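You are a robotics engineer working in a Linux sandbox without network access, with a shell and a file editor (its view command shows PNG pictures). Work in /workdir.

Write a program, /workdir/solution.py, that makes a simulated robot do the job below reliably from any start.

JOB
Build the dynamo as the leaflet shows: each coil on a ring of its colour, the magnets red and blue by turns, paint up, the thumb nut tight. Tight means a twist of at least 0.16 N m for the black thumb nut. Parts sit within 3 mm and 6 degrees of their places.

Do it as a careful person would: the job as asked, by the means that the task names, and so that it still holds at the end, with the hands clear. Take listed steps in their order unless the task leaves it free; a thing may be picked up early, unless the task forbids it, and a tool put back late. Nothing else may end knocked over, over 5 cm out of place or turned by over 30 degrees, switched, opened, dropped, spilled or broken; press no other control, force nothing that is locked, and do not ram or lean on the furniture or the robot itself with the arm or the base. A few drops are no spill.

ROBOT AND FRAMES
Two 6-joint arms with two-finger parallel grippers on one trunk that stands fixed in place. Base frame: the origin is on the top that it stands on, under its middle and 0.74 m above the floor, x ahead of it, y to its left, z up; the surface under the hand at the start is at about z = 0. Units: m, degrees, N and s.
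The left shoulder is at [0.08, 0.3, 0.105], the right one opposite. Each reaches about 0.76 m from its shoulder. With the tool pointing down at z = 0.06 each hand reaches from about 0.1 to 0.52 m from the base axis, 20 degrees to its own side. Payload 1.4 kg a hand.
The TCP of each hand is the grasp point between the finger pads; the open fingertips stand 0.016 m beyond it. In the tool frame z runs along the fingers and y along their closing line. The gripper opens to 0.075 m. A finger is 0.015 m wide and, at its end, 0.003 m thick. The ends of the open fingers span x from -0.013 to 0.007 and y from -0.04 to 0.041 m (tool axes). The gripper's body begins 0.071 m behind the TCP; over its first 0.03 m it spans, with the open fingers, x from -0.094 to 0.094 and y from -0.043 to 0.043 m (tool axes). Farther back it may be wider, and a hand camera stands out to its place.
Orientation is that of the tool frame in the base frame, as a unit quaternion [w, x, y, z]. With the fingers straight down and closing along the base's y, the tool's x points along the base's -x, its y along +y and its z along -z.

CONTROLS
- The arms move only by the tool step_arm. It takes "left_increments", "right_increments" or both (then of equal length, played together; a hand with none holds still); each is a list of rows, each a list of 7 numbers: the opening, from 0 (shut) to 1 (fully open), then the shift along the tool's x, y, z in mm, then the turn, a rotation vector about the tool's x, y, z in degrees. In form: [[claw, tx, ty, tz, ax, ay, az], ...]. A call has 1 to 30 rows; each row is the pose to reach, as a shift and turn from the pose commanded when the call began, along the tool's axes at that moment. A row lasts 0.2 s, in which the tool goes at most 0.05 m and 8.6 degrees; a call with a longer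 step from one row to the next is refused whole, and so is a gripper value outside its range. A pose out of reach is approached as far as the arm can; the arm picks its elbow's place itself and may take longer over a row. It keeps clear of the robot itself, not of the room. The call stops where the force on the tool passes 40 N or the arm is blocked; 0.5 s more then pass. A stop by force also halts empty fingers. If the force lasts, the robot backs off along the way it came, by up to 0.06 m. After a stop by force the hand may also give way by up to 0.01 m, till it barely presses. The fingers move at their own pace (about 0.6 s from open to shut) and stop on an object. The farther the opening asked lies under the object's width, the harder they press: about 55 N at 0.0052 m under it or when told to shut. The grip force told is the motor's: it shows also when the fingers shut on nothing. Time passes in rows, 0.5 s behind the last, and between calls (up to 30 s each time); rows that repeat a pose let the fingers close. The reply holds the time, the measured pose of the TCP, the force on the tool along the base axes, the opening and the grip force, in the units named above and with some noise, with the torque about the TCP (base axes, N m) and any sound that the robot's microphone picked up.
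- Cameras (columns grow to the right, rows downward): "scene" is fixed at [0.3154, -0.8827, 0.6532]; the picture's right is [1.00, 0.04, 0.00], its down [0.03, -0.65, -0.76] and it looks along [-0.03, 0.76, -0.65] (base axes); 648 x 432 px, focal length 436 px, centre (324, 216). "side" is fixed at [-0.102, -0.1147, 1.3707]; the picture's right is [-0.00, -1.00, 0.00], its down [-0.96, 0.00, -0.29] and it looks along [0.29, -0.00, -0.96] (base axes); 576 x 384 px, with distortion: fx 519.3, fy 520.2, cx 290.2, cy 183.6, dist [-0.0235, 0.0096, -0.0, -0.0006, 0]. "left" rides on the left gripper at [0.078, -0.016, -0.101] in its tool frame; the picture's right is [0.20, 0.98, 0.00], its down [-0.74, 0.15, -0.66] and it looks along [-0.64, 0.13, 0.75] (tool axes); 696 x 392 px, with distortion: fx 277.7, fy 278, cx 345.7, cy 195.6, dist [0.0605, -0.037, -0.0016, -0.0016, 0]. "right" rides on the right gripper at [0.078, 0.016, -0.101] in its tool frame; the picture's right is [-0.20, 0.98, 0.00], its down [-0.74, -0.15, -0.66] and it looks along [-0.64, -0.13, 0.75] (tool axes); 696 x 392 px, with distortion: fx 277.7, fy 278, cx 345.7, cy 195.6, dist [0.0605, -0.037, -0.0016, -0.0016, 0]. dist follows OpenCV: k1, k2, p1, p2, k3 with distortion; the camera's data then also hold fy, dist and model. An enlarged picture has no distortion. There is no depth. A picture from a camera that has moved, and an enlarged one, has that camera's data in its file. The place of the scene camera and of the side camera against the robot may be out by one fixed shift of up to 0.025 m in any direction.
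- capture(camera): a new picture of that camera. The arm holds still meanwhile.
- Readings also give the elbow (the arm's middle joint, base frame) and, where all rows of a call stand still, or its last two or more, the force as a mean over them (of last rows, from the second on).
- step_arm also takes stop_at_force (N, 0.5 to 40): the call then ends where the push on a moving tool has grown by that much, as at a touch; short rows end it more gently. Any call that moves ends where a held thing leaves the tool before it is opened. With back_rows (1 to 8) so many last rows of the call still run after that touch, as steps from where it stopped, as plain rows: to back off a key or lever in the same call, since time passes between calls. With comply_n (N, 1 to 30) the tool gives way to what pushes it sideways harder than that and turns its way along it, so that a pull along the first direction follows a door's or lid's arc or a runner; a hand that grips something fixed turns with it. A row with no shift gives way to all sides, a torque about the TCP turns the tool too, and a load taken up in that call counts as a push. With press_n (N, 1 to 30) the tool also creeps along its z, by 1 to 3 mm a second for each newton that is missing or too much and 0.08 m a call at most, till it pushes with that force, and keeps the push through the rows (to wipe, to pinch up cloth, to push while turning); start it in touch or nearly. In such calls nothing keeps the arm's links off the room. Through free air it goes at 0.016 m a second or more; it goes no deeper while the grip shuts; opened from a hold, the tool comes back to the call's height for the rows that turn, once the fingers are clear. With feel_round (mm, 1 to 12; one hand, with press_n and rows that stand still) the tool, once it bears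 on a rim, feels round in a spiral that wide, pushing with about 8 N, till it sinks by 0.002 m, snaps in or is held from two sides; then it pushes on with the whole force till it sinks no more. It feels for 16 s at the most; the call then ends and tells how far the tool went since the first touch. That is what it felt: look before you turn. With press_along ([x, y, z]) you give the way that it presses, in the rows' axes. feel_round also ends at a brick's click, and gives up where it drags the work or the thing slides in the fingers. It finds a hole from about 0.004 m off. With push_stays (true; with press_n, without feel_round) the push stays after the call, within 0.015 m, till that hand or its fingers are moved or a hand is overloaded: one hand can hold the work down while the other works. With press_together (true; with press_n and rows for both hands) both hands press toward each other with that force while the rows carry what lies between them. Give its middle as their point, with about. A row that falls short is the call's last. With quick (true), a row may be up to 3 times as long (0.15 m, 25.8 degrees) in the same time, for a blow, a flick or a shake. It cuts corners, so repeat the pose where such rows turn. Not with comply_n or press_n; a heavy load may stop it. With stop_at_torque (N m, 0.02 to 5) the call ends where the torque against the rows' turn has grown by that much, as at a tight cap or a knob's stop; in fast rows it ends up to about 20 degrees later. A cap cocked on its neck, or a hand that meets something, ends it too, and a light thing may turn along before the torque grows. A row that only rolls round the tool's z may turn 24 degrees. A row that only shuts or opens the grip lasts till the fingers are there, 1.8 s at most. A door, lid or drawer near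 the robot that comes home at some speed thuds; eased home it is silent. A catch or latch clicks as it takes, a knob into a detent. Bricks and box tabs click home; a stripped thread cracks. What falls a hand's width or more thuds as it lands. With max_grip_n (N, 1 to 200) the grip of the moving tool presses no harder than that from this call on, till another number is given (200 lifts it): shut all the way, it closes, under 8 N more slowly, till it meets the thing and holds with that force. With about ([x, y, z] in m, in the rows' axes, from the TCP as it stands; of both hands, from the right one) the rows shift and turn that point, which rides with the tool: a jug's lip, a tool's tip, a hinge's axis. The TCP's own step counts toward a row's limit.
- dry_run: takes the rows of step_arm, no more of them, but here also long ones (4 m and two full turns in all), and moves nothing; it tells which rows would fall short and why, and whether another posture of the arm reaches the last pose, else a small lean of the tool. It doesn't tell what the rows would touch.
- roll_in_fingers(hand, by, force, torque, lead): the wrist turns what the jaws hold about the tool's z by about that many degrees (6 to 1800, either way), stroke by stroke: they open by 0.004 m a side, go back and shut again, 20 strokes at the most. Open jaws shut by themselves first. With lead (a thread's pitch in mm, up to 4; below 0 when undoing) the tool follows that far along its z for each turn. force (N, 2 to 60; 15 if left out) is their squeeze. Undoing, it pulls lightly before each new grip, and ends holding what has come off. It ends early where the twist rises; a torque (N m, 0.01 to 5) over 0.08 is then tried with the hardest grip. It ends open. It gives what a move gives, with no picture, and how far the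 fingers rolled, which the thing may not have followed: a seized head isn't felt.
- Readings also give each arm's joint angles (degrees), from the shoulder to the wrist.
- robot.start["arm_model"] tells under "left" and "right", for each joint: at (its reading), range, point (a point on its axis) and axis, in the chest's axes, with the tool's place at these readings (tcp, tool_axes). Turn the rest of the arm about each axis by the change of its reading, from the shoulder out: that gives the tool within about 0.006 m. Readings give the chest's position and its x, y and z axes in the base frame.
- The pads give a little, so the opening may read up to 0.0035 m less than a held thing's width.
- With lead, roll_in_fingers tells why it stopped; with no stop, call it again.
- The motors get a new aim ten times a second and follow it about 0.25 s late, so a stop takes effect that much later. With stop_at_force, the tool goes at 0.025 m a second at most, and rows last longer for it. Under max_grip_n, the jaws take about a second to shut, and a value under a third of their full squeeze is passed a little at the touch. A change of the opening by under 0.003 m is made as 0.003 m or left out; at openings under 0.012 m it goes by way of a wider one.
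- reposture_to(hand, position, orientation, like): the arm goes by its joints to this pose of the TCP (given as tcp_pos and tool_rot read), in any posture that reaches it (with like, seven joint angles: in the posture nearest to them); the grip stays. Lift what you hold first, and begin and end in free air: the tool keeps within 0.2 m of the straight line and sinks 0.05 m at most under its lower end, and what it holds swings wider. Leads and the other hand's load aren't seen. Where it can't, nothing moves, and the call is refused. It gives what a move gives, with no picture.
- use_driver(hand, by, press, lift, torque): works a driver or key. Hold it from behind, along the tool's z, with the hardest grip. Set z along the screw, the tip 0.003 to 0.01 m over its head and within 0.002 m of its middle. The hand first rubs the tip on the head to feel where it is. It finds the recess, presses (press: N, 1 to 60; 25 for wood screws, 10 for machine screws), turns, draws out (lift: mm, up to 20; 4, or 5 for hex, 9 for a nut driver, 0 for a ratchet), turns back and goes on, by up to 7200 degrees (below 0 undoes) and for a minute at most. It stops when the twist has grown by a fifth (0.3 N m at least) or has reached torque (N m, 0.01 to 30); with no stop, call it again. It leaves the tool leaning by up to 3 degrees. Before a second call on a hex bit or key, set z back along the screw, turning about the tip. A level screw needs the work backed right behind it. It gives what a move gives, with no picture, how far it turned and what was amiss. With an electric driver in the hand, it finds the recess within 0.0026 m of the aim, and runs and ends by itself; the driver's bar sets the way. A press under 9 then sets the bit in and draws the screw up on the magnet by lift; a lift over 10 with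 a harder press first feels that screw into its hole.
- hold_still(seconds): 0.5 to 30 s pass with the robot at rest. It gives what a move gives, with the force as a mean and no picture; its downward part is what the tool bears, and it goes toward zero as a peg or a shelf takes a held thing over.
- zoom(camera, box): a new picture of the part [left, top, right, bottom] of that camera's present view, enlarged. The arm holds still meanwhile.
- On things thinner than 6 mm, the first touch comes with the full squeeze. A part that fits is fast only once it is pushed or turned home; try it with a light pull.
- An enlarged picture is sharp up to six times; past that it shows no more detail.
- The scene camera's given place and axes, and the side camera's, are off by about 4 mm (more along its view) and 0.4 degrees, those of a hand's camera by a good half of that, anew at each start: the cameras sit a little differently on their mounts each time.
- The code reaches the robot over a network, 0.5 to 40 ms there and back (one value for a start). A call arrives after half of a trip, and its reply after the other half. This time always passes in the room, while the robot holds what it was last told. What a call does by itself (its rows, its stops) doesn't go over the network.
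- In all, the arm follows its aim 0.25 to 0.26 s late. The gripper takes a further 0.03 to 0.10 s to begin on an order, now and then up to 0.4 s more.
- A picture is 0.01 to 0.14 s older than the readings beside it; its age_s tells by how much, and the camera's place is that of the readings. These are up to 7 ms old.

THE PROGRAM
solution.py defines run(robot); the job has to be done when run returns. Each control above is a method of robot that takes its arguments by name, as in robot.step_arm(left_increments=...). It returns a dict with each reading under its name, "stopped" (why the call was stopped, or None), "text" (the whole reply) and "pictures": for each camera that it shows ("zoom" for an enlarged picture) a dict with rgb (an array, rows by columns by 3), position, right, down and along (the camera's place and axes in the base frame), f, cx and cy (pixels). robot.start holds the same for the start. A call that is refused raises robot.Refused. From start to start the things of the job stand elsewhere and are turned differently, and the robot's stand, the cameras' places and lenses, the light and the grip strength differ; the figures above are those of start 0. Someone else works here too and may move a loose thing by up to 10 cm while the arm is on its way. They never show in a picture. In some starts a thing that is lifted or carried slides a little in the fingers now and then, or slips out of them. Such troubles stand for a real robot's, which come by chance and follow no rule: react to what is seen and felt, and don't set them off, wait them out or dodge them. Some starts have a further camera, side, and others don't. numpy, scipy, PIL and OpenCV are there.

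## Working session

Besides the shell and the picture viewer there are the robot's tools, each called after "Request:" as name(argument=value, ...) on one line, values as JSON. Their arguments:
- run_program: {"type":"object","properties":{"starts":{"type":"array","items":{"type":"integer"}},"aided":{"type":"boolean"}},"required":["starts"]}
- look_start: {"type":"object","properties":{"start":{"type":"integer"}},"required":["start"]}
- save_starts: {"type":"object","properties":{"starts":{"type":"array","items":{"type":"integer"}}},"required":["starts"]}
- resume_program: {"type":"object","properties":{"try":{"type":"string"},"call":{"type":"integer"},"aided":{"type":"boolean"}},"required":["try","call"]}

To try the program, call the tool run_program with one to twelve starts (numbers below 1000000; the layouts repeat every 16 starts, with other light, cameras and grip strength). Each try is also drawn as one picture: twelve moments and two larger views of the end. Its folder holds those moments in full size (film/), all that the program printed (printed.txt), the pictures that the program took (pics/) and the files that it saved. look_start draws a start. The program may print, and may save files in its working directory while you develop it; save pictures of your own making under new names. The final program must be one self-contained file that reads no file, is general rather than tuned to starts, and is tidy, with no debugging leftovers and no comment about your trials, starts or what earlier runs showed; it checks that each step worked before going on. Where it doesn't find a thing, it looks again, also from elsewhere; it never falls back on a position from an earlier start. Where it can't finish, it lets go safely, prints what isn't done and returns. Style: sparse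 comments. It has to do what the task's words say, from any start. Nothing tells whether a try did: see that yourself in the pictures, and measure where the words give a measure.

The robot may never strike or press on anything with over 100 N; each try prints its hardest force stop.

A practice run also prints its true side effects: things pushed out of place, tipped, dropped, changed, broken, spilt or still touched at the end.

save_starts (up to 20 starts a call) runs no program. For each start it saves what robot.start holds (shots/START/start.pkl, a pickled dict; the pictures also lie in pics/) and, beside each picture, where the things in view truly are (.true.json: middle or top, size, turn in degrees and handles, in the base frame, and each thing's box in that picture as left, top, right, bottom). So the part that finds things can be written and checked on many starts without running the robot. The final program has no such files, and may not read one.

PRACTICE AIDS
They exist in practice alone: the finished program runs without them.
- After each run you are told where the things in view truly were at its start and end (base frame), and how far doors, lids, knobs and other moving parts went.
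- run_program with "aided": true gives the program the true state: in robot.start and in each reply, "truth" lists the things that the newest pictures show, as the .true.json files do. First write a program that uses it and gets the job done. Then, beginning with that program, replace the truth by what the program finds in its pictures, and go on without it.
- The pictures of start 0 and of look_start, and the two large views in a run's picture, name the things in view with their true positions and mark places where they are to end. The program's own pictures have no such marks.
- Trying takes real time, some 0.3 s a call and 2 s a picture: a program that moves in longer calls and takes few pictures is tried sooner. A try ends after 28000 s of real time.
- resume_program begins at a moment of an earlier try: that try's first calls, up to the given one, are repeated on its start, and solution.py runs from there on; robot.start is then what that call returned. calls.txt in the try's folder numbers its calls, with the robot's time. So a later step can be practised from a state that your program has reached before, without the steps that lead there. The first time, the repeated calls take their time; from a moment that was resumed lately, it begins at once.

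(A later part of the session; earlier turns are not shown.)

```bash
cd /workdir && cat p3_arm.py p4_bench.py
```

```text
FLIP = np.diag([-1.0, 1.0, -1.0])
TIP, FULL_WIDTH = 16.0, 75.0
UPPER_ARM, FOREARM = 264.0, 252.2
Posture = namedtuple('Posture', 'points axes spare')


def pointing_down(yaw, lean=0.0):
    """Tool axes with the fingers down. The camera looks toward `yaw`; `lean` tips the fingers that way."""
    return about_z(yaw) @ turn([0, -np.radians(lean), 0]) @ FLIP


def finger_section(z):
    """The back edge and the thickness of a finger at this place along the tool."""
    return np.interp(z, (-56, 10, TIP), (-94, -10, -6)), np.interp(z, (-56, -8, TIP), (27, 7.2, 3))


def hand_hulls(width, behind=-94.0):
    """Convex pieces of the hand as its camera sees it, in the tool frame, cut off at x = `behind`."""
    hulls = []
    for side in (-1, 1):
        for levels in ((TIP, 10, -8), (-8, -62)):
            hulls.append([(x, side * (width / 2 + y), z) for z in levels
                          for x in (7, max(finger_section(z)[0], behind)) for y in (0, finger_section(z)[1])])
    half = max(width / 2 + 30, 50)
    hulls.append([(x, y, z) for x in (12, -94) for y in (-half, half) for z in (-60, -100)])
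    return [np.array(hull, float) for hull in hulls]


@lru_cache(None)
def hand_points(width):
    """Points all over the fingers, the gripper's body, its camera and the wrist, in the tool frame."""
    points = []
    for z in np.linspace(TIP, -56, 13):
        back, thick = finger_section(z)
        for x in np.linspace(7, back, 2 + int((7 - back) / 12)):
            points += [(x, side * (width / 2 + thick), z) for side in (-1, 1)]
        points += [(x, side * width / 2, z) for x in (7, back) for side in (-1, 1)]
    half = max(width / 2 + 27, 45)
    points += [(x, y, -62) for x in np.linspace(-94, 12, 8) for y in np.linspace(-half, half, 9)]
    points += [(x, y, -75) for x in np.linspace(25, 100, 6) for y in np.linspace(-42, 42, 6)]
    rings = [polar(45, np.arange(0, 360, 30), z) - (43, 0, 0) for z in (-130, -200, -270)]
    return np.vstack([points] + rings)


class Arm:
    """One arm. `tool` is where the hand truly is: the reading, corrected by the joints' offsets."""

    def __init__(self, robot, name):
        self.robot, self.name = robot, name
        start = robot.start
        self.base = (np.array(start['chest position']) + start['arm_model'][name]['point'][0] * np.array([1, 1, 0]))
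        self.base *= 1000
        self.offsets = np.zeros(6)
        self.note(start)
        self.opening = FULL_WIDTH
        self.wide = View(start['pictures'][name])
        self.mount = inverse(self.reading) @ self.wide.pose
        self.wood = None
        self.tips_found = False
        self.load, self.load_width = None, 0.0
        self.home = self.pose_at((-12 if name == 'right' else 0, 235, 150, 0, 0, 0))
        self.parked = False

    def note(self, reply):
        w, x, y, z = reply[self.name + '_tool_rot']
        self.reading = frame(np.array(reply[self.name + '_tcp_pos']) * 1000,
                             Rotation.from_quat([x, y, z, w]).as_matrix())
        self.width = reply[self.name + '_grip_width'] * 1000
        self.force = np.array(reply[self.name + '_ft_force'])
        self.stopped = reply['stopped']
        return reply

    def posture(self, pose):
        """The joints' axes at a pose of the tool, and the degrees left to the nearest joint limit."""
        cross = apply(pose, (-43.5, 0, -166.6))
        heading = bearing_of(cross - self.base)
        out, side, along = polar(1, heading), polar(1, heading + 90), pose[:3, 2]
        link = along - (along @ side) * side
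        link /= np.linalg.norm(link)
        shoulder, wrist = self.base + 20 * out, cross - 74 * link
        span = np.linalg.norm(wrist - shoulder)

        def pitch(vector):
            return np.degrees(np.arctan2(vector @ out, vector[2]))

        spread = (UPPER_ARM ** 2 + span ** 2 - FOREARM ** 2) / (2 * UPPER_ARM * span)
        upper = pitch(wrist - shoulder) - np.degrees(np.arccos(np.clip(spread, -1, 1)))
        elbow = shoulder + turn(side * np.radians(upper)) @ UP * UPPER_ARM
        fore = pitch(wrist - elbow) + 13.8
        rock = np.cross(side, link)
        spare = min(88 - abs(wrap(pitch(link) - fore)), 175 - fore + upper, fore - upper - 35,
                    118 - angle(rock, pose[:3, 0]))
        return Posture(np.array([self.base, shoulder, elbow, wrist, cross, cross]),
                       np.array([UP, side, side, side, rock, along]), spare)

    def bent(self, pose, offsets):
        points, axes, _ = self.posture(pose)
        for point, axis, offset in zip(points[::-1], axes[::-1], offsets[::-1]):
            twist = turn(axis * offset)
            pose = frame(point - twist @ point, twist) @ pose
        return pose

    @property
    def tool(self):
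        return self.bent(self.reading, self.offsets)

    pose = tool

    def spare(self, pose):
        return self.posture(self.bent(pose, -self.offsets)).spare

    def within_reach(self, pose):
        """The pose, leaned outward as far as the wrist needs."""
        side = polar(1, bearing_of(pose[:3, 3] - self.base) + 90)
        for lean in range(0, 40, 2):
            leaned = frame(pose[:3, 3], turn(-side * np.radians(lean)) @ pose[:3, :3])
            if self.spare(leaned) > 2:
                return leaned
        return pose

    def stance(self, pose):
        """A pose as bearing, radius and height about the base, then roll and tilt."""
        axes = pose[:3, :3] @ FLIP
        tilt = between(UP, axes[:, 2])
        yaw = bearing_of((tilt.T @ axes)[:, 0])
        heading = bearing_of(pose[:3, 3] - self.base)
        return np.array([heading, apart(pose[:3, 3], self.base), pose[2, 3], wrap(yaw - heading),
                         *(about_z(-heading) @ turn_of(tilt))[:2]])

    def pose_at(self, stance):
        heading, radius, z, roll, *tilt = stance
        place = polar(radius, heading, z) + self.base * (1, 1, 0)
        return frame(place, about_z(heading) @ turn([*tilt, 0]) @ pointing_down(roll))

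    def rows(self, poses):
        back = inverse(self.reading)
        steps = [back @ self.bent(pose, -self.offsets) for pose in poses]
        return [[self.opening / FULL_WIDTH, *step[:3, 3].tolist(), *np.degrees(turn_of(step)).tolist()]
                for step in steps]

    def send(self, rows, **options):
        return self.note(self.robot.step_arm(**{self.name + '_increments': rows}, **options))

    def stay(self, count=1, **options):
        return self.send([[self.opening / FULL_WIDTH, 0, 0, 0, 0, 0, 0]] * count, **options)

    def follow(self, corners, pace=40.0, **options):
        """Goes smoothly along a chain of poses, at most `pace` mm a row."""
        corners = [self.tool] + list(corners)
        steps = [inverse(a) @ b for a, b in zip(corners, corners[1:])]
        lengths = [max(np.linalg.norm(step[:3, 3]) / pace, np.degrees(np.linalg.norm(turn_of(step))) / 7.5, 1e-6)
                   for step in steps]
        marks = np.append(0, np.cumsum(lengths))
        count = int(np.ceil(marks[-1] + min(marks[-1], 2)))
        speeds = np.minimum(np.minimum(np.arange(count) + 1, count - np.arange(count)), 3.0)
        while marks[-1] * speeds.max() / speeds.sum() > 1:
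            speeds = np.insert(speeds, len(speeds) // 2, speeds.max())
        poses = []
        for mark in np.cumsum(speeds) / speeds.sum() * marks[-1]:
            k = min(np.searchsorted(marks, mark) - 1, len(steps) - 1)
            share = (mark - marks[k]) / lengths[k]
            poses.append(corners[k] @ frame(steps[k][:3, 3] * share, turn(turn_of(steps[k]) * share)))
        for chunk in np.array_split(poses, 1 + (len(poses) - 1) // 23):
            self.send(self.rows(chunk), **options)
            if self.stopped:
                break

    def settle(self, goal):
        for _ in range(2):
            miss = goal[:3, 3] - self.tool[:3, 3]
            if np.linalg.norm(miss) < 1.2:
                break
            self.follow([frame(0.75 * miss) @ self.tool], 15.0)

    def creep(self, goal):
        """A fine move that always ends from above and from one side, to take up the joints' play and friction."""
        back = polar(4, bearing_of(goal[:3, 3] - self.base) - 90, 6)
        self.send(self.rows([frame(back * share) @ goal for share in (0.6, 1, 0.8, 0.55, 0.3, 0.13, 0)]))

    def grip(self, opening, force=None):
        self.opening = min(opening, FULL_WIDTH)
        self.stay(**({} if force is None else {'max_grip_n': force}))

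    def take(self, part):
        part.put(part.pose, self)
        part.local[1, 3] = 0
        self.load, self.load_width = part, self.width

    def holds(self):
        return self.width > self.load_width - 4

    def check_hold(self):
        if self.load is not None and (not self.holds() or 'left the tool' in (self.stopped or '')):
            raise Trouble(f'the {self.load.kind} slipped out of the fingers')

    def aim(self, view):
        """Sets the view's camera from the present calibration; gives the change."""
        before, tool = view.pose, self.bent(view.reading, self.offsets)
        view.pose = tool @ self.mount
        return view.pose @ inverse(before)

    def look(self, points=None):
        """A picture of the hand camera: all of it, or enlarged round the points."""
        if points is None:
            view = View(self.robot.capture(camera=self.name)['pictures'][self.name], self.wood)
        else:
            self.wide.pose = self.tool @ self.mount
            size = self.wide.size
            pixels = np.clip(self.wide.project(np.asarray(points, float)), 0, size)
            low, high = pixels.min(0), pixels.max(0)
            half = size * np.clip(((high - low) / size).max(), 0.19, 1.0) / 2
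            middle = np.clip((low + high) / 2, half, size - half)
            box = np.rint([*(middle - half), *(middle + half)]).astype(int).tolist()
            view = View(self.robot.zoom(camera=self.name, box=box)['pictures']['zoom'], self.wood)
        view.reading, view.width = self.reading, self.width
        self.aim(view)
        self.mask_hand(view)
        return view

    def mask_hand(self, view, behind=-94.0):
        tool = view.pose @ inverse(self.mount)
        view.blind[:] = 0
        for hull in hand_hulls(view.width, behind):
            view.cover(apply(tool, hull))
        grow = 1 + 2 * int(np.ceil(0.6 * view.scale_at(tool[:3, 3])))
        view.blind = cv2.dilate(view.blind, np.ones((grow, grow), np.uint8))

    def find_fingertips(self):
        """Corrects the camera's place on the hand by the outline of the open fingers."""
        if self.tips_found:
            return
        points, ways = [], []
        for side in (-1, 1):
            for z in np.linspace(13, -5, 10):
                points.append((7, side * (self.width / 2 + finger_section(z)[1]), z))
                ways.append((0, side, 0))
            points += [(7, side * (self.width / 2 + y), TIP) for y in (1.5, 2.0)] * 2
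            ways += [(0, 0, 1)] * 4
        points, ways = np.array(points), np.array(ways)
        view = self.look(apply(self.tool, [(7, y, z) for y in (-52, 52) for z in (-12, 30)]))
        view.pose = self.mount.copy()
        line = np.arange(-8.0, 8.1)
        shifts = np.stack(np.meshgrid(line, line, line[::2]), -1).reshape(-1, 3) @ view.pose[:3, :3].T
        inner, outer = (np.log(view.colours(view.project(points + side * ways - shifts[:, None])).sum(-1) + 20)
                        for side in (-1, 1))
        view.pose[:3, 3] += shifts[np.clip(outer - inner, -0.3, 0.3).sum(1).argmax()]
        steps = np.arange(-1.5, 1.5, 0.05)
        normals = np.cross(points - view.eye, np.where(ways[:, 2:] > 0, (0, 1, 0), ways * 0.175 - (0, 0, 1)))
        normals /= np.linalg.norm(normals, axis=1, keepdims=True)
        for _ in range(3):
            light = view.colours(view.project(points[:, None] + steps[None, :, None] * ways[:, None])).sum(-1)
            rise = np.gradient(gaussian_filter1d(light, 3), axis=1)
            misses, shift = -steps[rise.argmax(1)] * (ways * normals).sum(1), np.zeros(3)
            for _ in range(6):
                weight = (rise.max(1) > 2.5) / (1 + ((misses - normals @ shift) / 0.3) ** 2)
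                shift = np.linalg.solve(normals.T @ (normals * weight[:, None]) + 0.002 * np.eye(3),
                                        normals.T @ (misses * weight))
            view.pose[:3, 3] += shift
        if min(weight[:14].mean(), weight[14:].mean()) > 0.7 and weight[ways[:, 2] > 0].mean() > 0.3:
            self.mount, self.tips_found = view.pose, True
STOCK = {'yellow': 2, 'green': 2, 'white': 2, 'sleeve': 1, 'bearing': 2, 'rotor': 1, 'red': 2, 'blue': 2, 'nut': 1}
COILS, MAGNETS = ('yellow', 'green', 'white'), ('red', 'blue')
HUES = {'yellow': (0.03, 1.25), 'green': (-1.4, 0.3), 'white': (-0.22, -0.37), 'red': (1.2, -0.27),
        'blue': (-1.0, -1.07), 'orange': (0.6, 0.48)}
SEED_TONES = {'sleeve': 'brass', 'bearing': 'dark', 'nut': 'dark', 'rotor': 'orange'}
MAP_X, MAP_Y = np.arange(340.0, 800, 8), np.arange(-720.0, 720, 8)
LEAFLET_SLOPE = 1.4
ROBOT_ZONE = 205.0


class Part:
    """A thing on the table, or one that rides `on` a hand or on another part."""

    def __init__(self, kind, pose, doubt=0.0):
        self.kind, self.shape, self.doubt = kind, SHAPES[kind], doubt
        self.local, self.on = pose, None

    @property
    def pose(self):
        return self.local if self.on is None else self.on.pose @ self.local

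    @property
    def place(self):
        return self.pose[:3, 3]

    def put(self, pose, on=None):
        self.local, self.on = pose if on is None else inverse(on.pose) @ pose, on

    def solids(self, seen_from=np.eye(4)):
        """The part as upright cylinders, in the frame `seen_from`."""
        pose = inverse(seen_from) @ self.pose
        result = []
        for x, y, radius, foot, top in [(0, 0, self.shape.radius, 0, self.shape.height), *self.shape.solids]:
            x, y, z = apply(pose, (x, y, 0))
            result.append(Solid(x, y, radius, z + foot, z + top))
        return result

    def outline(self, margin=0.0):
        angles = np.arange(0, 360, 15)
        rings = [polar(self.shape.radius + margin, angles, z) for z in (0, self.shape.height)]
        return apply(self.pose, np.vstack(rings))


def level(pose, z=None):
    """The same place and heading, but upright."""
    place = pose[:3, 3] if z is None else (*pose[:2, 3], z)
    return frame(place, about_z(bearing_of(pose[:3, 0])))


def patches(view, tone, z, smallest, largest):
    """The middles of the patches of a tone whose radius on the level z lies between the limits."""
    mask = (view.mask(tone) & (view.blind == 0)).astype(np.uint8)
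    middles = []
    for contour in cv2.findContours(mask, cv2.RETR_LIST, cv2.CHAIN_APPROX_NONE)[0]:
        if len(contour) > 12 and cv2.contourArea(contour, True) < 0:
            hull = view.on_level(cv2.convexHull(contour)[:, 0], z)
            (x, y), radius = cv2.minEnclosingCircle(hull[:, :2].astype(np.float32))
            if smallest < radius < largest and apart((x, y), view.eye) < 2.0 * (view.eye[2] - z):
                middles.append(np.array([x, y, z]))
    return middles


def spot_stator(view):
    """Finds the stator from pairs of opposite rings, even with a camera that is degrees out."""
    shape = SHAPES['stator']
    rings = [ring for colour in COILS for ring in patches(view, colour, PLATE_TOP, 13, 30)]
    guesses = []
    for a, b in combinations(rings, 2):
        scale = apart(a, b) / 108
        if 0.8 < scale < 1.25:
            middle = view.eye + ((a + b) / 2 - view.eye) / scale - PLATE_TOP * UP
            guesses.append(best_shift(view, shape.probes[:2], frame(middle, about_z(bearing_of(a - b))), 3, 1.5))
    guesses = sorted(guesses, key=lambda guess: -guess[1])[:3]
    fits = [fit([view], shape, pose, (6, 4, 2.5, 1.5, 0.6, 0.5), (10, 5)) for pose, score in guesses if score > 0.2]
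    fits = [found for found in fits if found.quality > 0.75 and found.count > 80]
    return max(fits, key=lambda found: found.quality) if fits else None


def spot_parts(view, kind):
    """All parts of a kind that the view shows standing on the table."""
    shape = SHAPES[kind]
    top = shape.height
    found = []
    for middle in patches(view, SEED_TONES.get(kind, kind), top, 0.55 * shape.radius, 1.3 * shape.radius + 12):
        pose, score = best_shift(view, shape.probes, frame(middle - top * UP), 13.5, 1.5)
        if score < 0.3:
            continue
        fitted = find(view, kind, pose, 4, (4, 2) if kind == 'rotor' else (3, 0.5))
        if fitted.quality > 0.55 and fitted.count > 12:
            place = view.on_level(view.project(fitted.pose[:3, 3] + top * UP), top) - top * UP
            doubt = 1 / (view.scale_at(place) * score * fitted.quality)
            found.append(Part(kind, frame(place, level(fitted.pose)[:3, :3]), doubt))
    return found


def looks_like(view, kind, pose):
    """Whether a coil or a magnet at this pose shows its colour on top, however dim the light is there."""
    if kind not in COILS + MAGNETS:
        return True
    top = polar(11, np.arange(0, 360, 15), SHAPES[kind].height)
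    rows, cols, shown = view.lookup(view.project(apply(pose, top)))
    a, b, _ = np.median(view.tones[rows, cols][shown], 0) - view.wood if shown.any() else (0, 0, 0)
    return min(HUES, key=lambda name: apart(HUES[name], (a, b))) == kind


def on_wood(view, part):
    """Whether bare table shows round the part, as it does not round a printed one."""
    ring = polar(part.shape.radius + 9, np.arange(0, 360, 10)) + part.place
    rows, cols, shown = view.lookup(view.project(ring[~hidden(ring, view.eye, part.solids(), 2)]))
    return shown.sum() > 5 and view.mask('wood')[rows, cols][shown].mean() > 0.5


class Calibration:
    """A Kalman filter over the joint offsets of both arms and the stator's x, y and heading."""

    def __init__(self, arms):
        self.arms = arms
        self.stator = None
        self.spread = np.diag(np.append(np.radians([1.5, 1.5, 1.5, 3, 3, 3] * 2), [500, 500, 2]) ** 2)

    def stator_pose(self):
        return frame((*self.stator[:2], 0), about_z(np.degrees(self.stator[2])))

    def release_stator(self, mm, degrees):
        self.spread[12:, 12:] += np.diag([mm, mm, np.radians(degrees)]) ** 2

    def update(self, arm, view, pose, noise):
        """Takes in a sighting of the stator's foot, or of what says as much; gives its new pose.

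        `noise` is for x, y, z, the two tilts and the heading; infinite where the sighting tells nothing.
        """
        own = slice(6 * self.arms.index(arm), 6 * self.arms.index(arm) + 6)
        self.spread[own, own] += np.eye(6) * np.radians(0.06) ** 2
        if self.stator is None:
            self.stator = np.array([*pose[:2, 3], np.radians(wrap(bearing_of(pose[:3, 0]), 60))])
        used = np.isfinite(noise)
        before = state = np.concatenate([each.offsets for each in self.arms] + [self.stator])
        for _ in range(3):
            points, axes, _ = arm.posture(view.pose @ inverse(arm.mount))
            tilt = turn_of(between(UP, pose[:3, 2]))
            heading = wrap(bearing_of(pose[:3, 0]) - np.degrees(self.stator[2]), 60)
            miss = np.array([*(pose[:2, 3] - self.stator[:2]), pose[2, 3], *tilt[:2], np.radians(heading)])[used]
            slope = np.zeros((6, 15))
            slope[:, own] = np.hstack([np.cross(axes, pose[:3, 3] - points), axes]).T
            slope[[0, 1, 5], [12, 13, 14]] = -1
            slope = slope[used]
            gain = self.spread @ slope.T @ np.linalg.inv(slope @ self.spread @ slope.T + np.diag(np.array(noise)[used]) ** 2)
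            state = before - gain @ (miss - slope @ (state - before))
            self.arms[0].offsets, self.arms[1].offsets, self.stator = state[:6], state[6:12], state[12:]
            pose = arm.aim(view) @ pose
        self.spread -= gain @ slope @ self.spread
        return pose


class Bench:
    """What is known to stand on the table, and how much room it leaves."""

    def __init__(self, arms):
        self.arms = arms
        self.parts = []
        self.stator = None
        self.last_seen = {}
        self.front = np.full(len(MAP_Y), 2000.0)

    def loose(self, *kinds):
        return [part for part in self.parts if part.on is None and part.kind in (kinds or STOCK)]

    def add(self, kind, pose, on):
        self.parts.append(Part(kind, pose))
        self.parts[-1].put(pose, on)
        return self.parts[-1]

    def lose(self, part):
        self.last_seen[part.kind] = part.place
        self.parts.remove(part)

    def missing(self):
        return [kind for kind, count in STOCK.items() if sum(part.kind == kind for part in self.parts) < count]

    def take_in(self, views):
        """Adds the loose parts that the views show, and moves those that are seen elsewhere."""
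        seen = []
        for view in views:
            seen += [part for kind in STOCK for part in spot_parts(view, kind)
                     if part.doubt < 2.6 and on_wood(view, part) and self.in_work_area(part.place)]
        kept = []
        for part in sorted(seen, key=lambda part: part.doubt):
            if all(apart(part.place, other.place) > part.shape.radius + other.shape.radius for other in kept):
                kept.append(part)
        for kind, count in STOCK.items():
            fresh = [part for part in kept if part.kind == kind]
            stale = self.loose(kind)
            for old in list(stale):
                same = [part for part in fresh if apart(part.place, old.place) < old.shape.radius + 15]
                if same:
                    old.put(same[0].pose)
                    fresh.remove(same[0])
                    stale.remove(old)
            for old in stale:
                if any(self.bare(view, old.place) for view in views):
                    self.lose(old)
            self.parts += fresh[:count - sum(part.kind == kind for part in self.parts)]

    def in_work_area(self, place):
        return (-30 < place[0] < np.interp(place[1], MAP_Y, self.front) + 5 and -680 < place[1] < 640
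                and apart(place, self.stator.place) > 90)

    @staticmethod
    def bare(view, place):
        rows, cols, shown = view.lookup(view.project(polar(9, np.arange(0, 360, 30), 5) + place))
        return shown.all() and view.mask('wood')[rows, cols].all() and view.mask('-brass')[rows, cols].all()

    def map_leaflet(self, views):
        """Finds how far ahead the table is free of big things, for each y."""
        cells = np.stack([*np.meshgrid(MAP_X, MAP_Y), np.zeros((len(MAP_Y), len(MAP_X)))], -1)
        free, paper = np.zeros((2, *cells.shape[:2]), np.uint8)
        for view in views:
            rows, cols, shown = view.lookup(view.project(cells))
            shown &= np.linalg.norm(cells - view.eye, axis=-1) < 2.2 * view.eye[2]
            free |= cv2.morphologyEx((shown & view.mask('wood')[rows, cols]).astype(np.uint8), cv2.MORPH_OPEN,
                                     np.ones((3, 3)))
            paper |= shown & view.mask('paper')[rows, cols]
        paper[np.linalg.norm(cells - self.stator.place, axis=-1) < 90] = 0
        paper = cv2.morphologyEx(paper & (1 - free), cv2.MORPH_CLOSE, np.ones((3, 3)))
        paper = cv2.morphologyEx(paper, cv2.MORPH_OPEN, np.ones((11, 2)))
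        front = np.where(paper.any(1), MAP_X[paper.argmax(1)] - 4, 2000.0)
        self.front = minimum_filter1d(front, 7)

    def posts(self, arm, without=()):
        """The things and the parked arm as upright cylinders: x, y, radius, foot, top."""
        posts = []
        for other in self.arms:
            if other is not arm:
                wrist = apply(other.home, (-43, 0, -100))
                posts += [(*(other.base + (wrist - other.base) * share)[:2], 55, 0, 500) for share in (0, 0.3, 0.6)]
                posts += [(*apply(other.home, (x, 0, -80))[:2], 65, 0, 500) for x in (-50, 0, 50)]
        for part in self.parts + [self.stator] * (self.stator is not None):
            if part not in without and not isinstance(part.on, Arm):
                posts += part.solids()
        return np.array(posts, float)

    def headroom(self, points, margin, posts, floor=0.0):
        """How far the points could sink before they come within `margin` of something below."""
        near = np.hypot(points[:, :1] - posts[:, 0], points[:, 1:2] - posts[:, 1]) < posts[:, 2] + margin
        behind = points[:, 0] + margin + 6 - np.interp(points[:, 1], MAP_Y, self.front)
        ground = np.maximum((near * posts[:, 4]).max(1), np.clip(behind * LEAFLET_SLOPE, floor, 290))
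        return (points[:, 2] - ground).min()

    def beyond_robot(self, place):
        """The place, moved ahead till a hand there is well clear of the mast and the arms' bases."""
        x, y, z = place
        for post_x, post_y, _ in [(0, 0, 0)] + [arm.base for arm in self.arms]:
            x = max(x, post_x + np.sqrt(max(ROBOT_ZONE ** 2 - (y - post_y) ** 2, 0)))
        return np.array([x, y, z])

    def free_spots(self, part, arms):
        """Places on the table with room for the part, the handiest for these arms first."""
        posts = self.posts(arms[0], [part])
        spots = grid(480, 15) + (480, 0, 0)
        room = (np.hypot(spots[:, :1] - posts[:, 0], spots[:, 1:2] - posts[:, 1]) - posts[:, 2]).min(1)
        room = np.minimum(room, np.interp(spots[:, 1], MAP_Y, self.front) - spots[:, 0] - 40) - part.shape.radius
        strain = sum(np.maximum(abs(np.linalg.norm((spots - arm.base)[:, :2], axis=1) - 320) - 80, 0) for arm in arms)
        costs = strain + 6 * np.maximum(45 - room, 0) + 0.1 * np.linalg.norm(spots - part.place, axis=1)
        costs += np.maximum(190 - spots[:, 0], 0)
        costs[(room < 15) | (spots[:, 0] < 110 + part.shape.radius)] = np.inf
        return spots[np.argsort(costs)[:min(40, np.isfinite(costs).sum())]]

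    def solids_round(self, part, pose):
        others = [other for other in self.parts + [self.stator] if other is not part
                  and not isinstance(other.on, Arm) and apart(other.place, pose[:3, 3]) < 200]
        return [solid for other in others for solid in other.solids(pose)]
```

```bash
cd /workdir && cat p5_move.py p6_look.py
```

```text
# How high above a part's foot the fingertips take it, how wide it is there, how the hand may lean
# when it mounts the part, and the opening with which the fingertips can press on the part's top.
Hold = namedtuple('Hold', 'bite width leans straddle')
HOLDS = {'sleeve': Hold(9, 18, (0, 8, 16), 13), 'bearing': Hold(2.8, 30, (0, 8), 19),
         'rotor': Hold(11, 42, (0, 8, 16), 33), 'nut': Hold(4.5, 32, (0,), 19),
         **dict.fromkeys(COILS, Hold(4, 36, (0, 8, 16), 24)), **dict.fromkeys(MAGNETS, Hold(8.5, 25, (0, 8), 13))}


def raised(pose, mm):
    return frame(UP * mm) @ pose


def grasp_at(arm, foot, hold, roll, lean):
    axes = pointing_down(bearing_of(foot - arm.base) + roll, lean)
    tilt = np.radians(lean)
    return frame(foot + UP * (hold.bite + 5 * np.cos(tilt) + 7 * abs(np.sin(tilt))) - 11 * axes[:, 2], axes)


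def carrying(part, tool, goal):
    """The pose of the tool, turned as little as can be from `tool`, that brings the held part to the goal."""
    axes = between(tool[:3, :3] @ part.local[:3, 2], goal[:3, 2]) @ tool[:3, :3]
    return frame(goal[:3, 3] - axes @ part.local[:3, 3], axes)


class Mover:
    """Plans grasps and takes the hands about, one at a time, while the other arm is parked."""

    def __init__(self, robot, bench):
        self.robot, self.bench, self.arms = robot, bench, bench.arms

    def travel(self, arm, goal):
        for other in self.arms:
            if other is not arm:
                self.park(other)
        arm.parked = False
        self.move(arm, goal)

    def park(self, arm):
        if not arm.parked:
            self.move(arm, arm.home)
            arm.parked = True

    def way_out(self, arm, stance):
        place = self.bench.beyond_robot(arm.pose_at(stance)[:3, 3])
        return np.array([bearing_of(place - arm.base), apart(place, arm.base), *stance[2:]])

    def routes(self, arm, first, last):
        """Chains of stances from the first to the last: the straight one, then detours."""
        def leg(a, b, timing=1.0, bulge=0.0):
            span = abs(b - a)
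            shares = np.linspace(0, 1, int(max(span[0] / 2, span[1] / 14, span[3] / 5)) + 2)
            stances = a + (b - a) * shares[:, None]
            stances[:, 3] = a[3] + (b - a)[3] * (shares ** timing if timing > 0 else 1 - (1 - shares) ** -timing)
            stances[:, 1] += bulge * np.sin(np.pi * shares)
            return stances

        if (abs(last - first)[[0, 1, 3]] < (6, 35, 25)).all():
            yield leg(first, last)
            return
        out, back = self.way_out(arm, first), self.way_out(arm, last)
        for timing, bulge in ((1, 0), (3, 0), (-3, 0), (1, -70), (1, 70)):
            middle = [self.way_out(arm, stance) for stance in leg(out, back, timing, bulge)]
            yield np.vstack([leg(first, out), middle, leg(back, last)])

    def move(self, arm, goal):
        """Goes to a pose, no higher than the things on the way need."""
        goal = arm.within_reach(goal)
        first, last = arm.stance(arm.tool), arm.stance(goal)
        points = np.vstack([hand_points(round(width)) for width in (arm.width, max(arm.opening, arm.width))])
        if arm.load is not None:
            points = np.vstack([points, apply(inverse(arm.tool), arm.load.outline())])
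        posts = self.bench.posts(arm)
        floor = 19.0 if apart(goal[:3, 3], arm.tool[:3, 3]) > 40 else 0.0
        options = []
        for stances in self.routes(arm, first, last):
            rooms = np.array([self.bench.headroom(apply(arm.pose_at(stance), points), 10, posts, floor)
                              for stance in stances])
            heights = stances[:, 2] + np.maximum(11 - rooms, 0)
            options.append((heights.max() + 15 * len(options), stances, heights))
            if heights.max() < max(first[2], last[2], 125) + 1:
                break
        _, stances, heights = min(options, key=lambda option: option[0])
        way = np.append(0, np.cumsum(np.linalg.norm(np.diff(stances[:, [0, 1, 3]] * (6, 1, 1), axis=0), axis=1)))
        stances[:, 2] = (np.minimum(heights, 190) - 0.7 * abs(way[:, None] - way)).max(1)
        arm.follow([arm.within_reach(arm.pose_at(stance)) for stance in stances] + [goal])
        arm.check_hold()
        if arm.stopped or np.linalg.norm(arm.tool[:3, 3] - goal[:3, 3]) > 20:
            raise Trouble(f'the {arm.name} arm did not get through')

    def grasps(self, arm, foot, part, lean, rise, near_roll=0.0):
        """The ways round for the hand to hold the part at `foot`, as cost and pose, the best first."""
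        hold = HOLDS[part.kind]
        posts = self.bench.posts(arm, [part])
        points = hand_points(round(hold.width + 12))
        options = []
        for roll in range(-110, 111, 10):
            pose = grasp_at(arm, foot, hold, roll, lean)
            spare = min(arm.spare(pose), arm.spare(raised(pose, rise)))
            if spare > 2.5:
                world = apply(raised(pose, 5), points)
                room = [cost for margin, cost in ((14, 0), (9, 1.5), (5, 4), (2, 10))
                        if self.bench.headroom(world, margin, posts) > 0]
                if room:
                    cost = room[0] + max(7 - spare, 0) / 2 + abs(roll) / 120 + abs(roll - near_roll) / 120
                    options.append((cost, pose))
        return sorted(options, key=lambda option: option[0])

    def best_grasp(self, arm, foot, part, lean, rise=20.0, near_roll=0.0):
        for cost, pose in self.grasps(arm, foot, part, lean, rise, near_roll):
            if self.clear_of_robot(arm, pose):
                return cost, pose
        return np.inf, None

    def clear_of_robot(self, arm, pose):
        """Asks the robot whether its own body is in the way of a pose near it, with some play."""
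        over = arm.stance(raised(pose, 45))
        out = self.way_out(arm, over)
        if abs(out - over).max() < 1e-6:
            return True
        other = next(other for other in self.arms if other is not arm)
        back = frame(pose[:3, 3] - self.bench.beyond_robot(pose[:3, 3]))
        back[:3, 3] *= 4 / np.linalg.norm(back[:3, 3])
        poses = [arm.tool, arm.pose_at((arm.stance(arm.tool) + out) / 2)]
        poses += [arm.pose_at(stance) for stance in np.linspace(out, over, 3)] + [pose, back @ pose]
        reply = self.robot.dry_run(**{arm.name + '_increments': arm.rows(poses),
                                      other.name + '_increments': other.rows([other.home] * len(poses))})
        return 'fall short' not in reply['text']
STATOR_NOISE = (0.5, 0.5, 0.5, 0.003, 0.003, 0.003)
ROTOR_NOISE = (1.0, 1.0, 0.7, 0.012, 0.012, np.inf)
HEIGHT_NOISE = (np.inf, np.inf, 0.8, np.inf, np.inf, np.inf)


class Looker(Mover):
    """Finds things with the hand cameras, and calibrates the arms on what it sees."""

    def __init__(self, robot):
        self.right, self.left = arms = [Arm(robot, 'right'), Arm(robot, 'left')]
        super().__init__(robot, Bench(arms))
        self.calibration = Calibration(arms)
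        self.ring_votes = np.zeros((len(PEGS), len(COILS)))

    @property
    def stator(self):
        return self.bench.stator

    def lookouts(self, arm, radius=290, shift=0):
        """Poses from which the arm's camera covers its half of the table. None goes near the left wall."""
        for heading in np.array((-35, -8, 19, 46) if arm is self.right else (-58, -31, -4, 23)) + shift:
            pose = arm.pose_at((heading, radius, 150, 90, 0, 0))
            if pose[1, 3] < (160 if self.stator is None else max(self.stator.place[1] + 340, 160)):
                yield pose

    def survey(self):
        views = []
        for arm in self.arms:
            for pose in self.lookouts(arm):
                arm.opening = 14.0 if arm.tips_found else FULL_WIDTH
                self.travel(arm, pose)
                arm.find_fingertips()
                view = arm.look()
                views.append((arm, view))
                found = spot_stator(view)
                if found:
                    self.note_stator(arm, view, found.pose)
            arm.wood = np.median([view.wood for each, view in views if each is arm], 0)
            if self.stator is None:
                raise GiveUp('the stator was not found')
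            for roll in (45, -45):
                self.look_over(arm, self.stator.place, roll)
                view = arm.look(self.stator.outline(25))
                found = spot_stator(view)
                if found:
                    self.note_stator(arm, view, found.pose)
                    self.read_rings(view)
            views.append((arm, arm.look()))
        for arm, view in views:
            arm.aim(view)
        views = [view for _, view in views]
        self.bench.map_leaflet(views)
        self.bench.take_in(views)

    def look_over(self, arm, place, roll=0.0):
        """Takes the hand high, to where its camera has a clear view of the place."""
        heading = bearing_of(place - arm.base)
        spot = place - polar(15, heading + roll)
        spot = arm.base + polar(np.clip(apart(spot, arm.base), 230, 350), bearing_of(spot - arm.base))
        spot = self.bench.beyond_robot(spot)
        if apart(spot, place) > 60:
            roll = roll / 3
        arm.opening = FULL_WIDTH if arm.load is None else 0.0
        self.travel(arm, frame((*spot[:2], 135), pointing_down(bearing_of(spot - arm.base) + roll)))

    def nearer_arm(self, place):
        return min(self.arms, key=lambda arm: apart(arm.base, place) + 60 * arm.parked)

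    def search(self, kind):
        """Looks for a part whose place is not known: round where it was last, then all over the table."""
        near = self.bench.last_seen.get(kind)
        if near is not None:
            arm = self.nearer_arm(near)
            for roll in (0, 60, -60):
                self.look_over(arm, near, roll)
                self.bench.take_in([arm.look()])
                if kind not in self.bench.missing():
                    return True
        for radius, shift in ((290, 13), (360, 0), (235, 6)):
            for arm in sorted(self.arms, key=lambda arm: arm.parked):
                for pose in self.lookouts(arm, radius, shift):
                    arm.opening = 14.0
                    self.travel(arm, pose)
                    self.bench.take_in([arm.look()])
                    if kind not in self.bench.missing():
                        return True
        return False

    def note_stator(self, arm, view, pose):
        pose = self.calibration.update(arm, view, pose, STATOR_NOISE)
        if self.stator is None:
            self.bench.stator = Part('stator', np.eye(4))
        self.stator.put(self.calibration.stator_pose())
        slip = wrap(bearing_of(self.stator.pose[:3, 0]) - bearing_of(pose[:3, 0]))
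        return pose @ frame(axes=about_z(60 * round(slip / 60)))

    def read_rings(self, view):
        self.ring_votes += [[likeness(view, [[Probe(colour, 18.4, PLATE_TOP, ALL, x, y)]], self.stator.pose,
                                      np.zeros((1, 3)))[0] for colour in COILS] for x, y, _ in PEGS]

    def fit_wheel(self, arm, wheel, span, covering):
        held = arm.load
        view = arm.look(np.vstack([wheel.outline(span)] + ([] if held is None else [held.outline()])))
        if held is not None:
            arm.mask_hand(view, 0.0)
            found = fit([view], held.shape, held.pose, (1, 0.6, 0.5), (1, 1))
            if found.quality < 0.7 or np.linalg.norm((found.pose - held.pose)[:2, 3]) > 0.7:
                self.look_in_hand(arm)
            arm.mask_hand(view)
            view.cover(held.outline(1))
        solids = self.bench.solids_round(wheel, wheel.pose)
        solids += [solid for part in covering for solid in part.solids(wheel.pose)]
        found = fit([view], wheel.shape, wheel.pose, (4, 2.5, 1.5, 0.6, 0.5), (3, 1.5), solids)
        if found.quality < 0.88:
            found = better(found, locate(view, wheel.shape, wheel.pose, 7, (3, 1.5), solids))
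        if found.quality < 0.75:
            found = better(found, locate_wheel(view, wheel.shape, wheel.pose, span, (3, 1.5), solids))
        return view, found

    def sight(self, arm, wheel, covering=()):
        """Where the stator or the mounted rotor is, as this hand sees it now. Checks the held part too."""
        for span in (7, 110):
            view, found = self.fit_wheel(arm, wheel, span, covering)
            if found.quality > 0.7 and found.count > 50:
                break
        else:
            raise Trouble(f'the {wheel.kind} is not where it was')
        if np.linalg.norm((found.pose - wheel.pose)[:2, 3]) > 8:
            self.calibration.release_stator(50, 20)
        if wheel is self.stator:
            return self.note_stator(arm, view, found.pose)
        drop = frame(-wheel.local[2, 3] * UP)
        pose = self.calibration.update(arm, view, found.pose @ drop, ROTOR_NOISE) @ inverse(drop)
        self.stator.put(self.calibration.stator_pose())
        wheel.put(frame(wheel.place, level(pose)[:3, :3]), wheel.on)
        return pose

    def seat_pose(self, arm, kind, seat, filled=False):
        """The seat as this hand sees it. The rotor hides its own seat, so that one is reckoned."""
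        pose = seat.on.pose @ frame(seat.place)
        if kind == 'rotor':
            return pose
        return self.sight(arm, seat.on, [Part(kind, pose)] * filled) @ frame(seat.place)

    def close_look(self, arm, part):
        """Finds exactly where a loose part stands."""
        view = arm.look(part.outline(14))
        found = find(view, part.kind, part.pose, 16, (4, 1.0), self.bench.solids_round(part, part.pose))
        if found.quality < 0.72 or not looks_like(view, part.kind, found.pose):
            self.bench.lose(part)
            raise Trouble(f'the {part.kind} is not where it was')
        part.put(level(self.calibration.update(arm, view, found.pose, HEIGHT_NOISE)))

    def look_in_hand(self, arm):
        part = arm.load
        view = arm.look(part.outline(8))
        if part.kind != 'rotor':
            arm.mask_hand(view, 0.0)
        found = Fit(part.pose, 0.0, 0)
        for tilt in (0, 12, -12, 24, -24):
            guess = arm.tool @ frame(axes=turn([0, np.radians(tilt), 0])) @ part.local
            found = better(found, find(view, part.kind, guess, 8, (2, 3)))
            if found.quality > 0.8:
                break
        if found.quality < 0.65:
            raise Trouble(f'the {part.kind} has shifted in the fingers')
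        part.put(found.pose, arm)

    def see_in_seat(self, arm, kind, seat):
        """The pose of a part of this kind relative to the seat, or None if there is none near it."""
        target = self.seat_pose(arm, kind, seat, True)
        sample = Part(kind, target)
        view = arm.look(sample.outline(8))
        solids = self.bench.solids_round(sample, target)
        found = Fit(target, 0.0, 0)
        for height in (0, 6):
            found = better(found, find(view, kind, raised(target, height), 4, (4, 5), solids))
            if found.quality > 0.85:
                break
        if found.quality > 0.65 and looks_like(view, kind, found.pose):
            return inverse(target) @ found.pose
        return None
```

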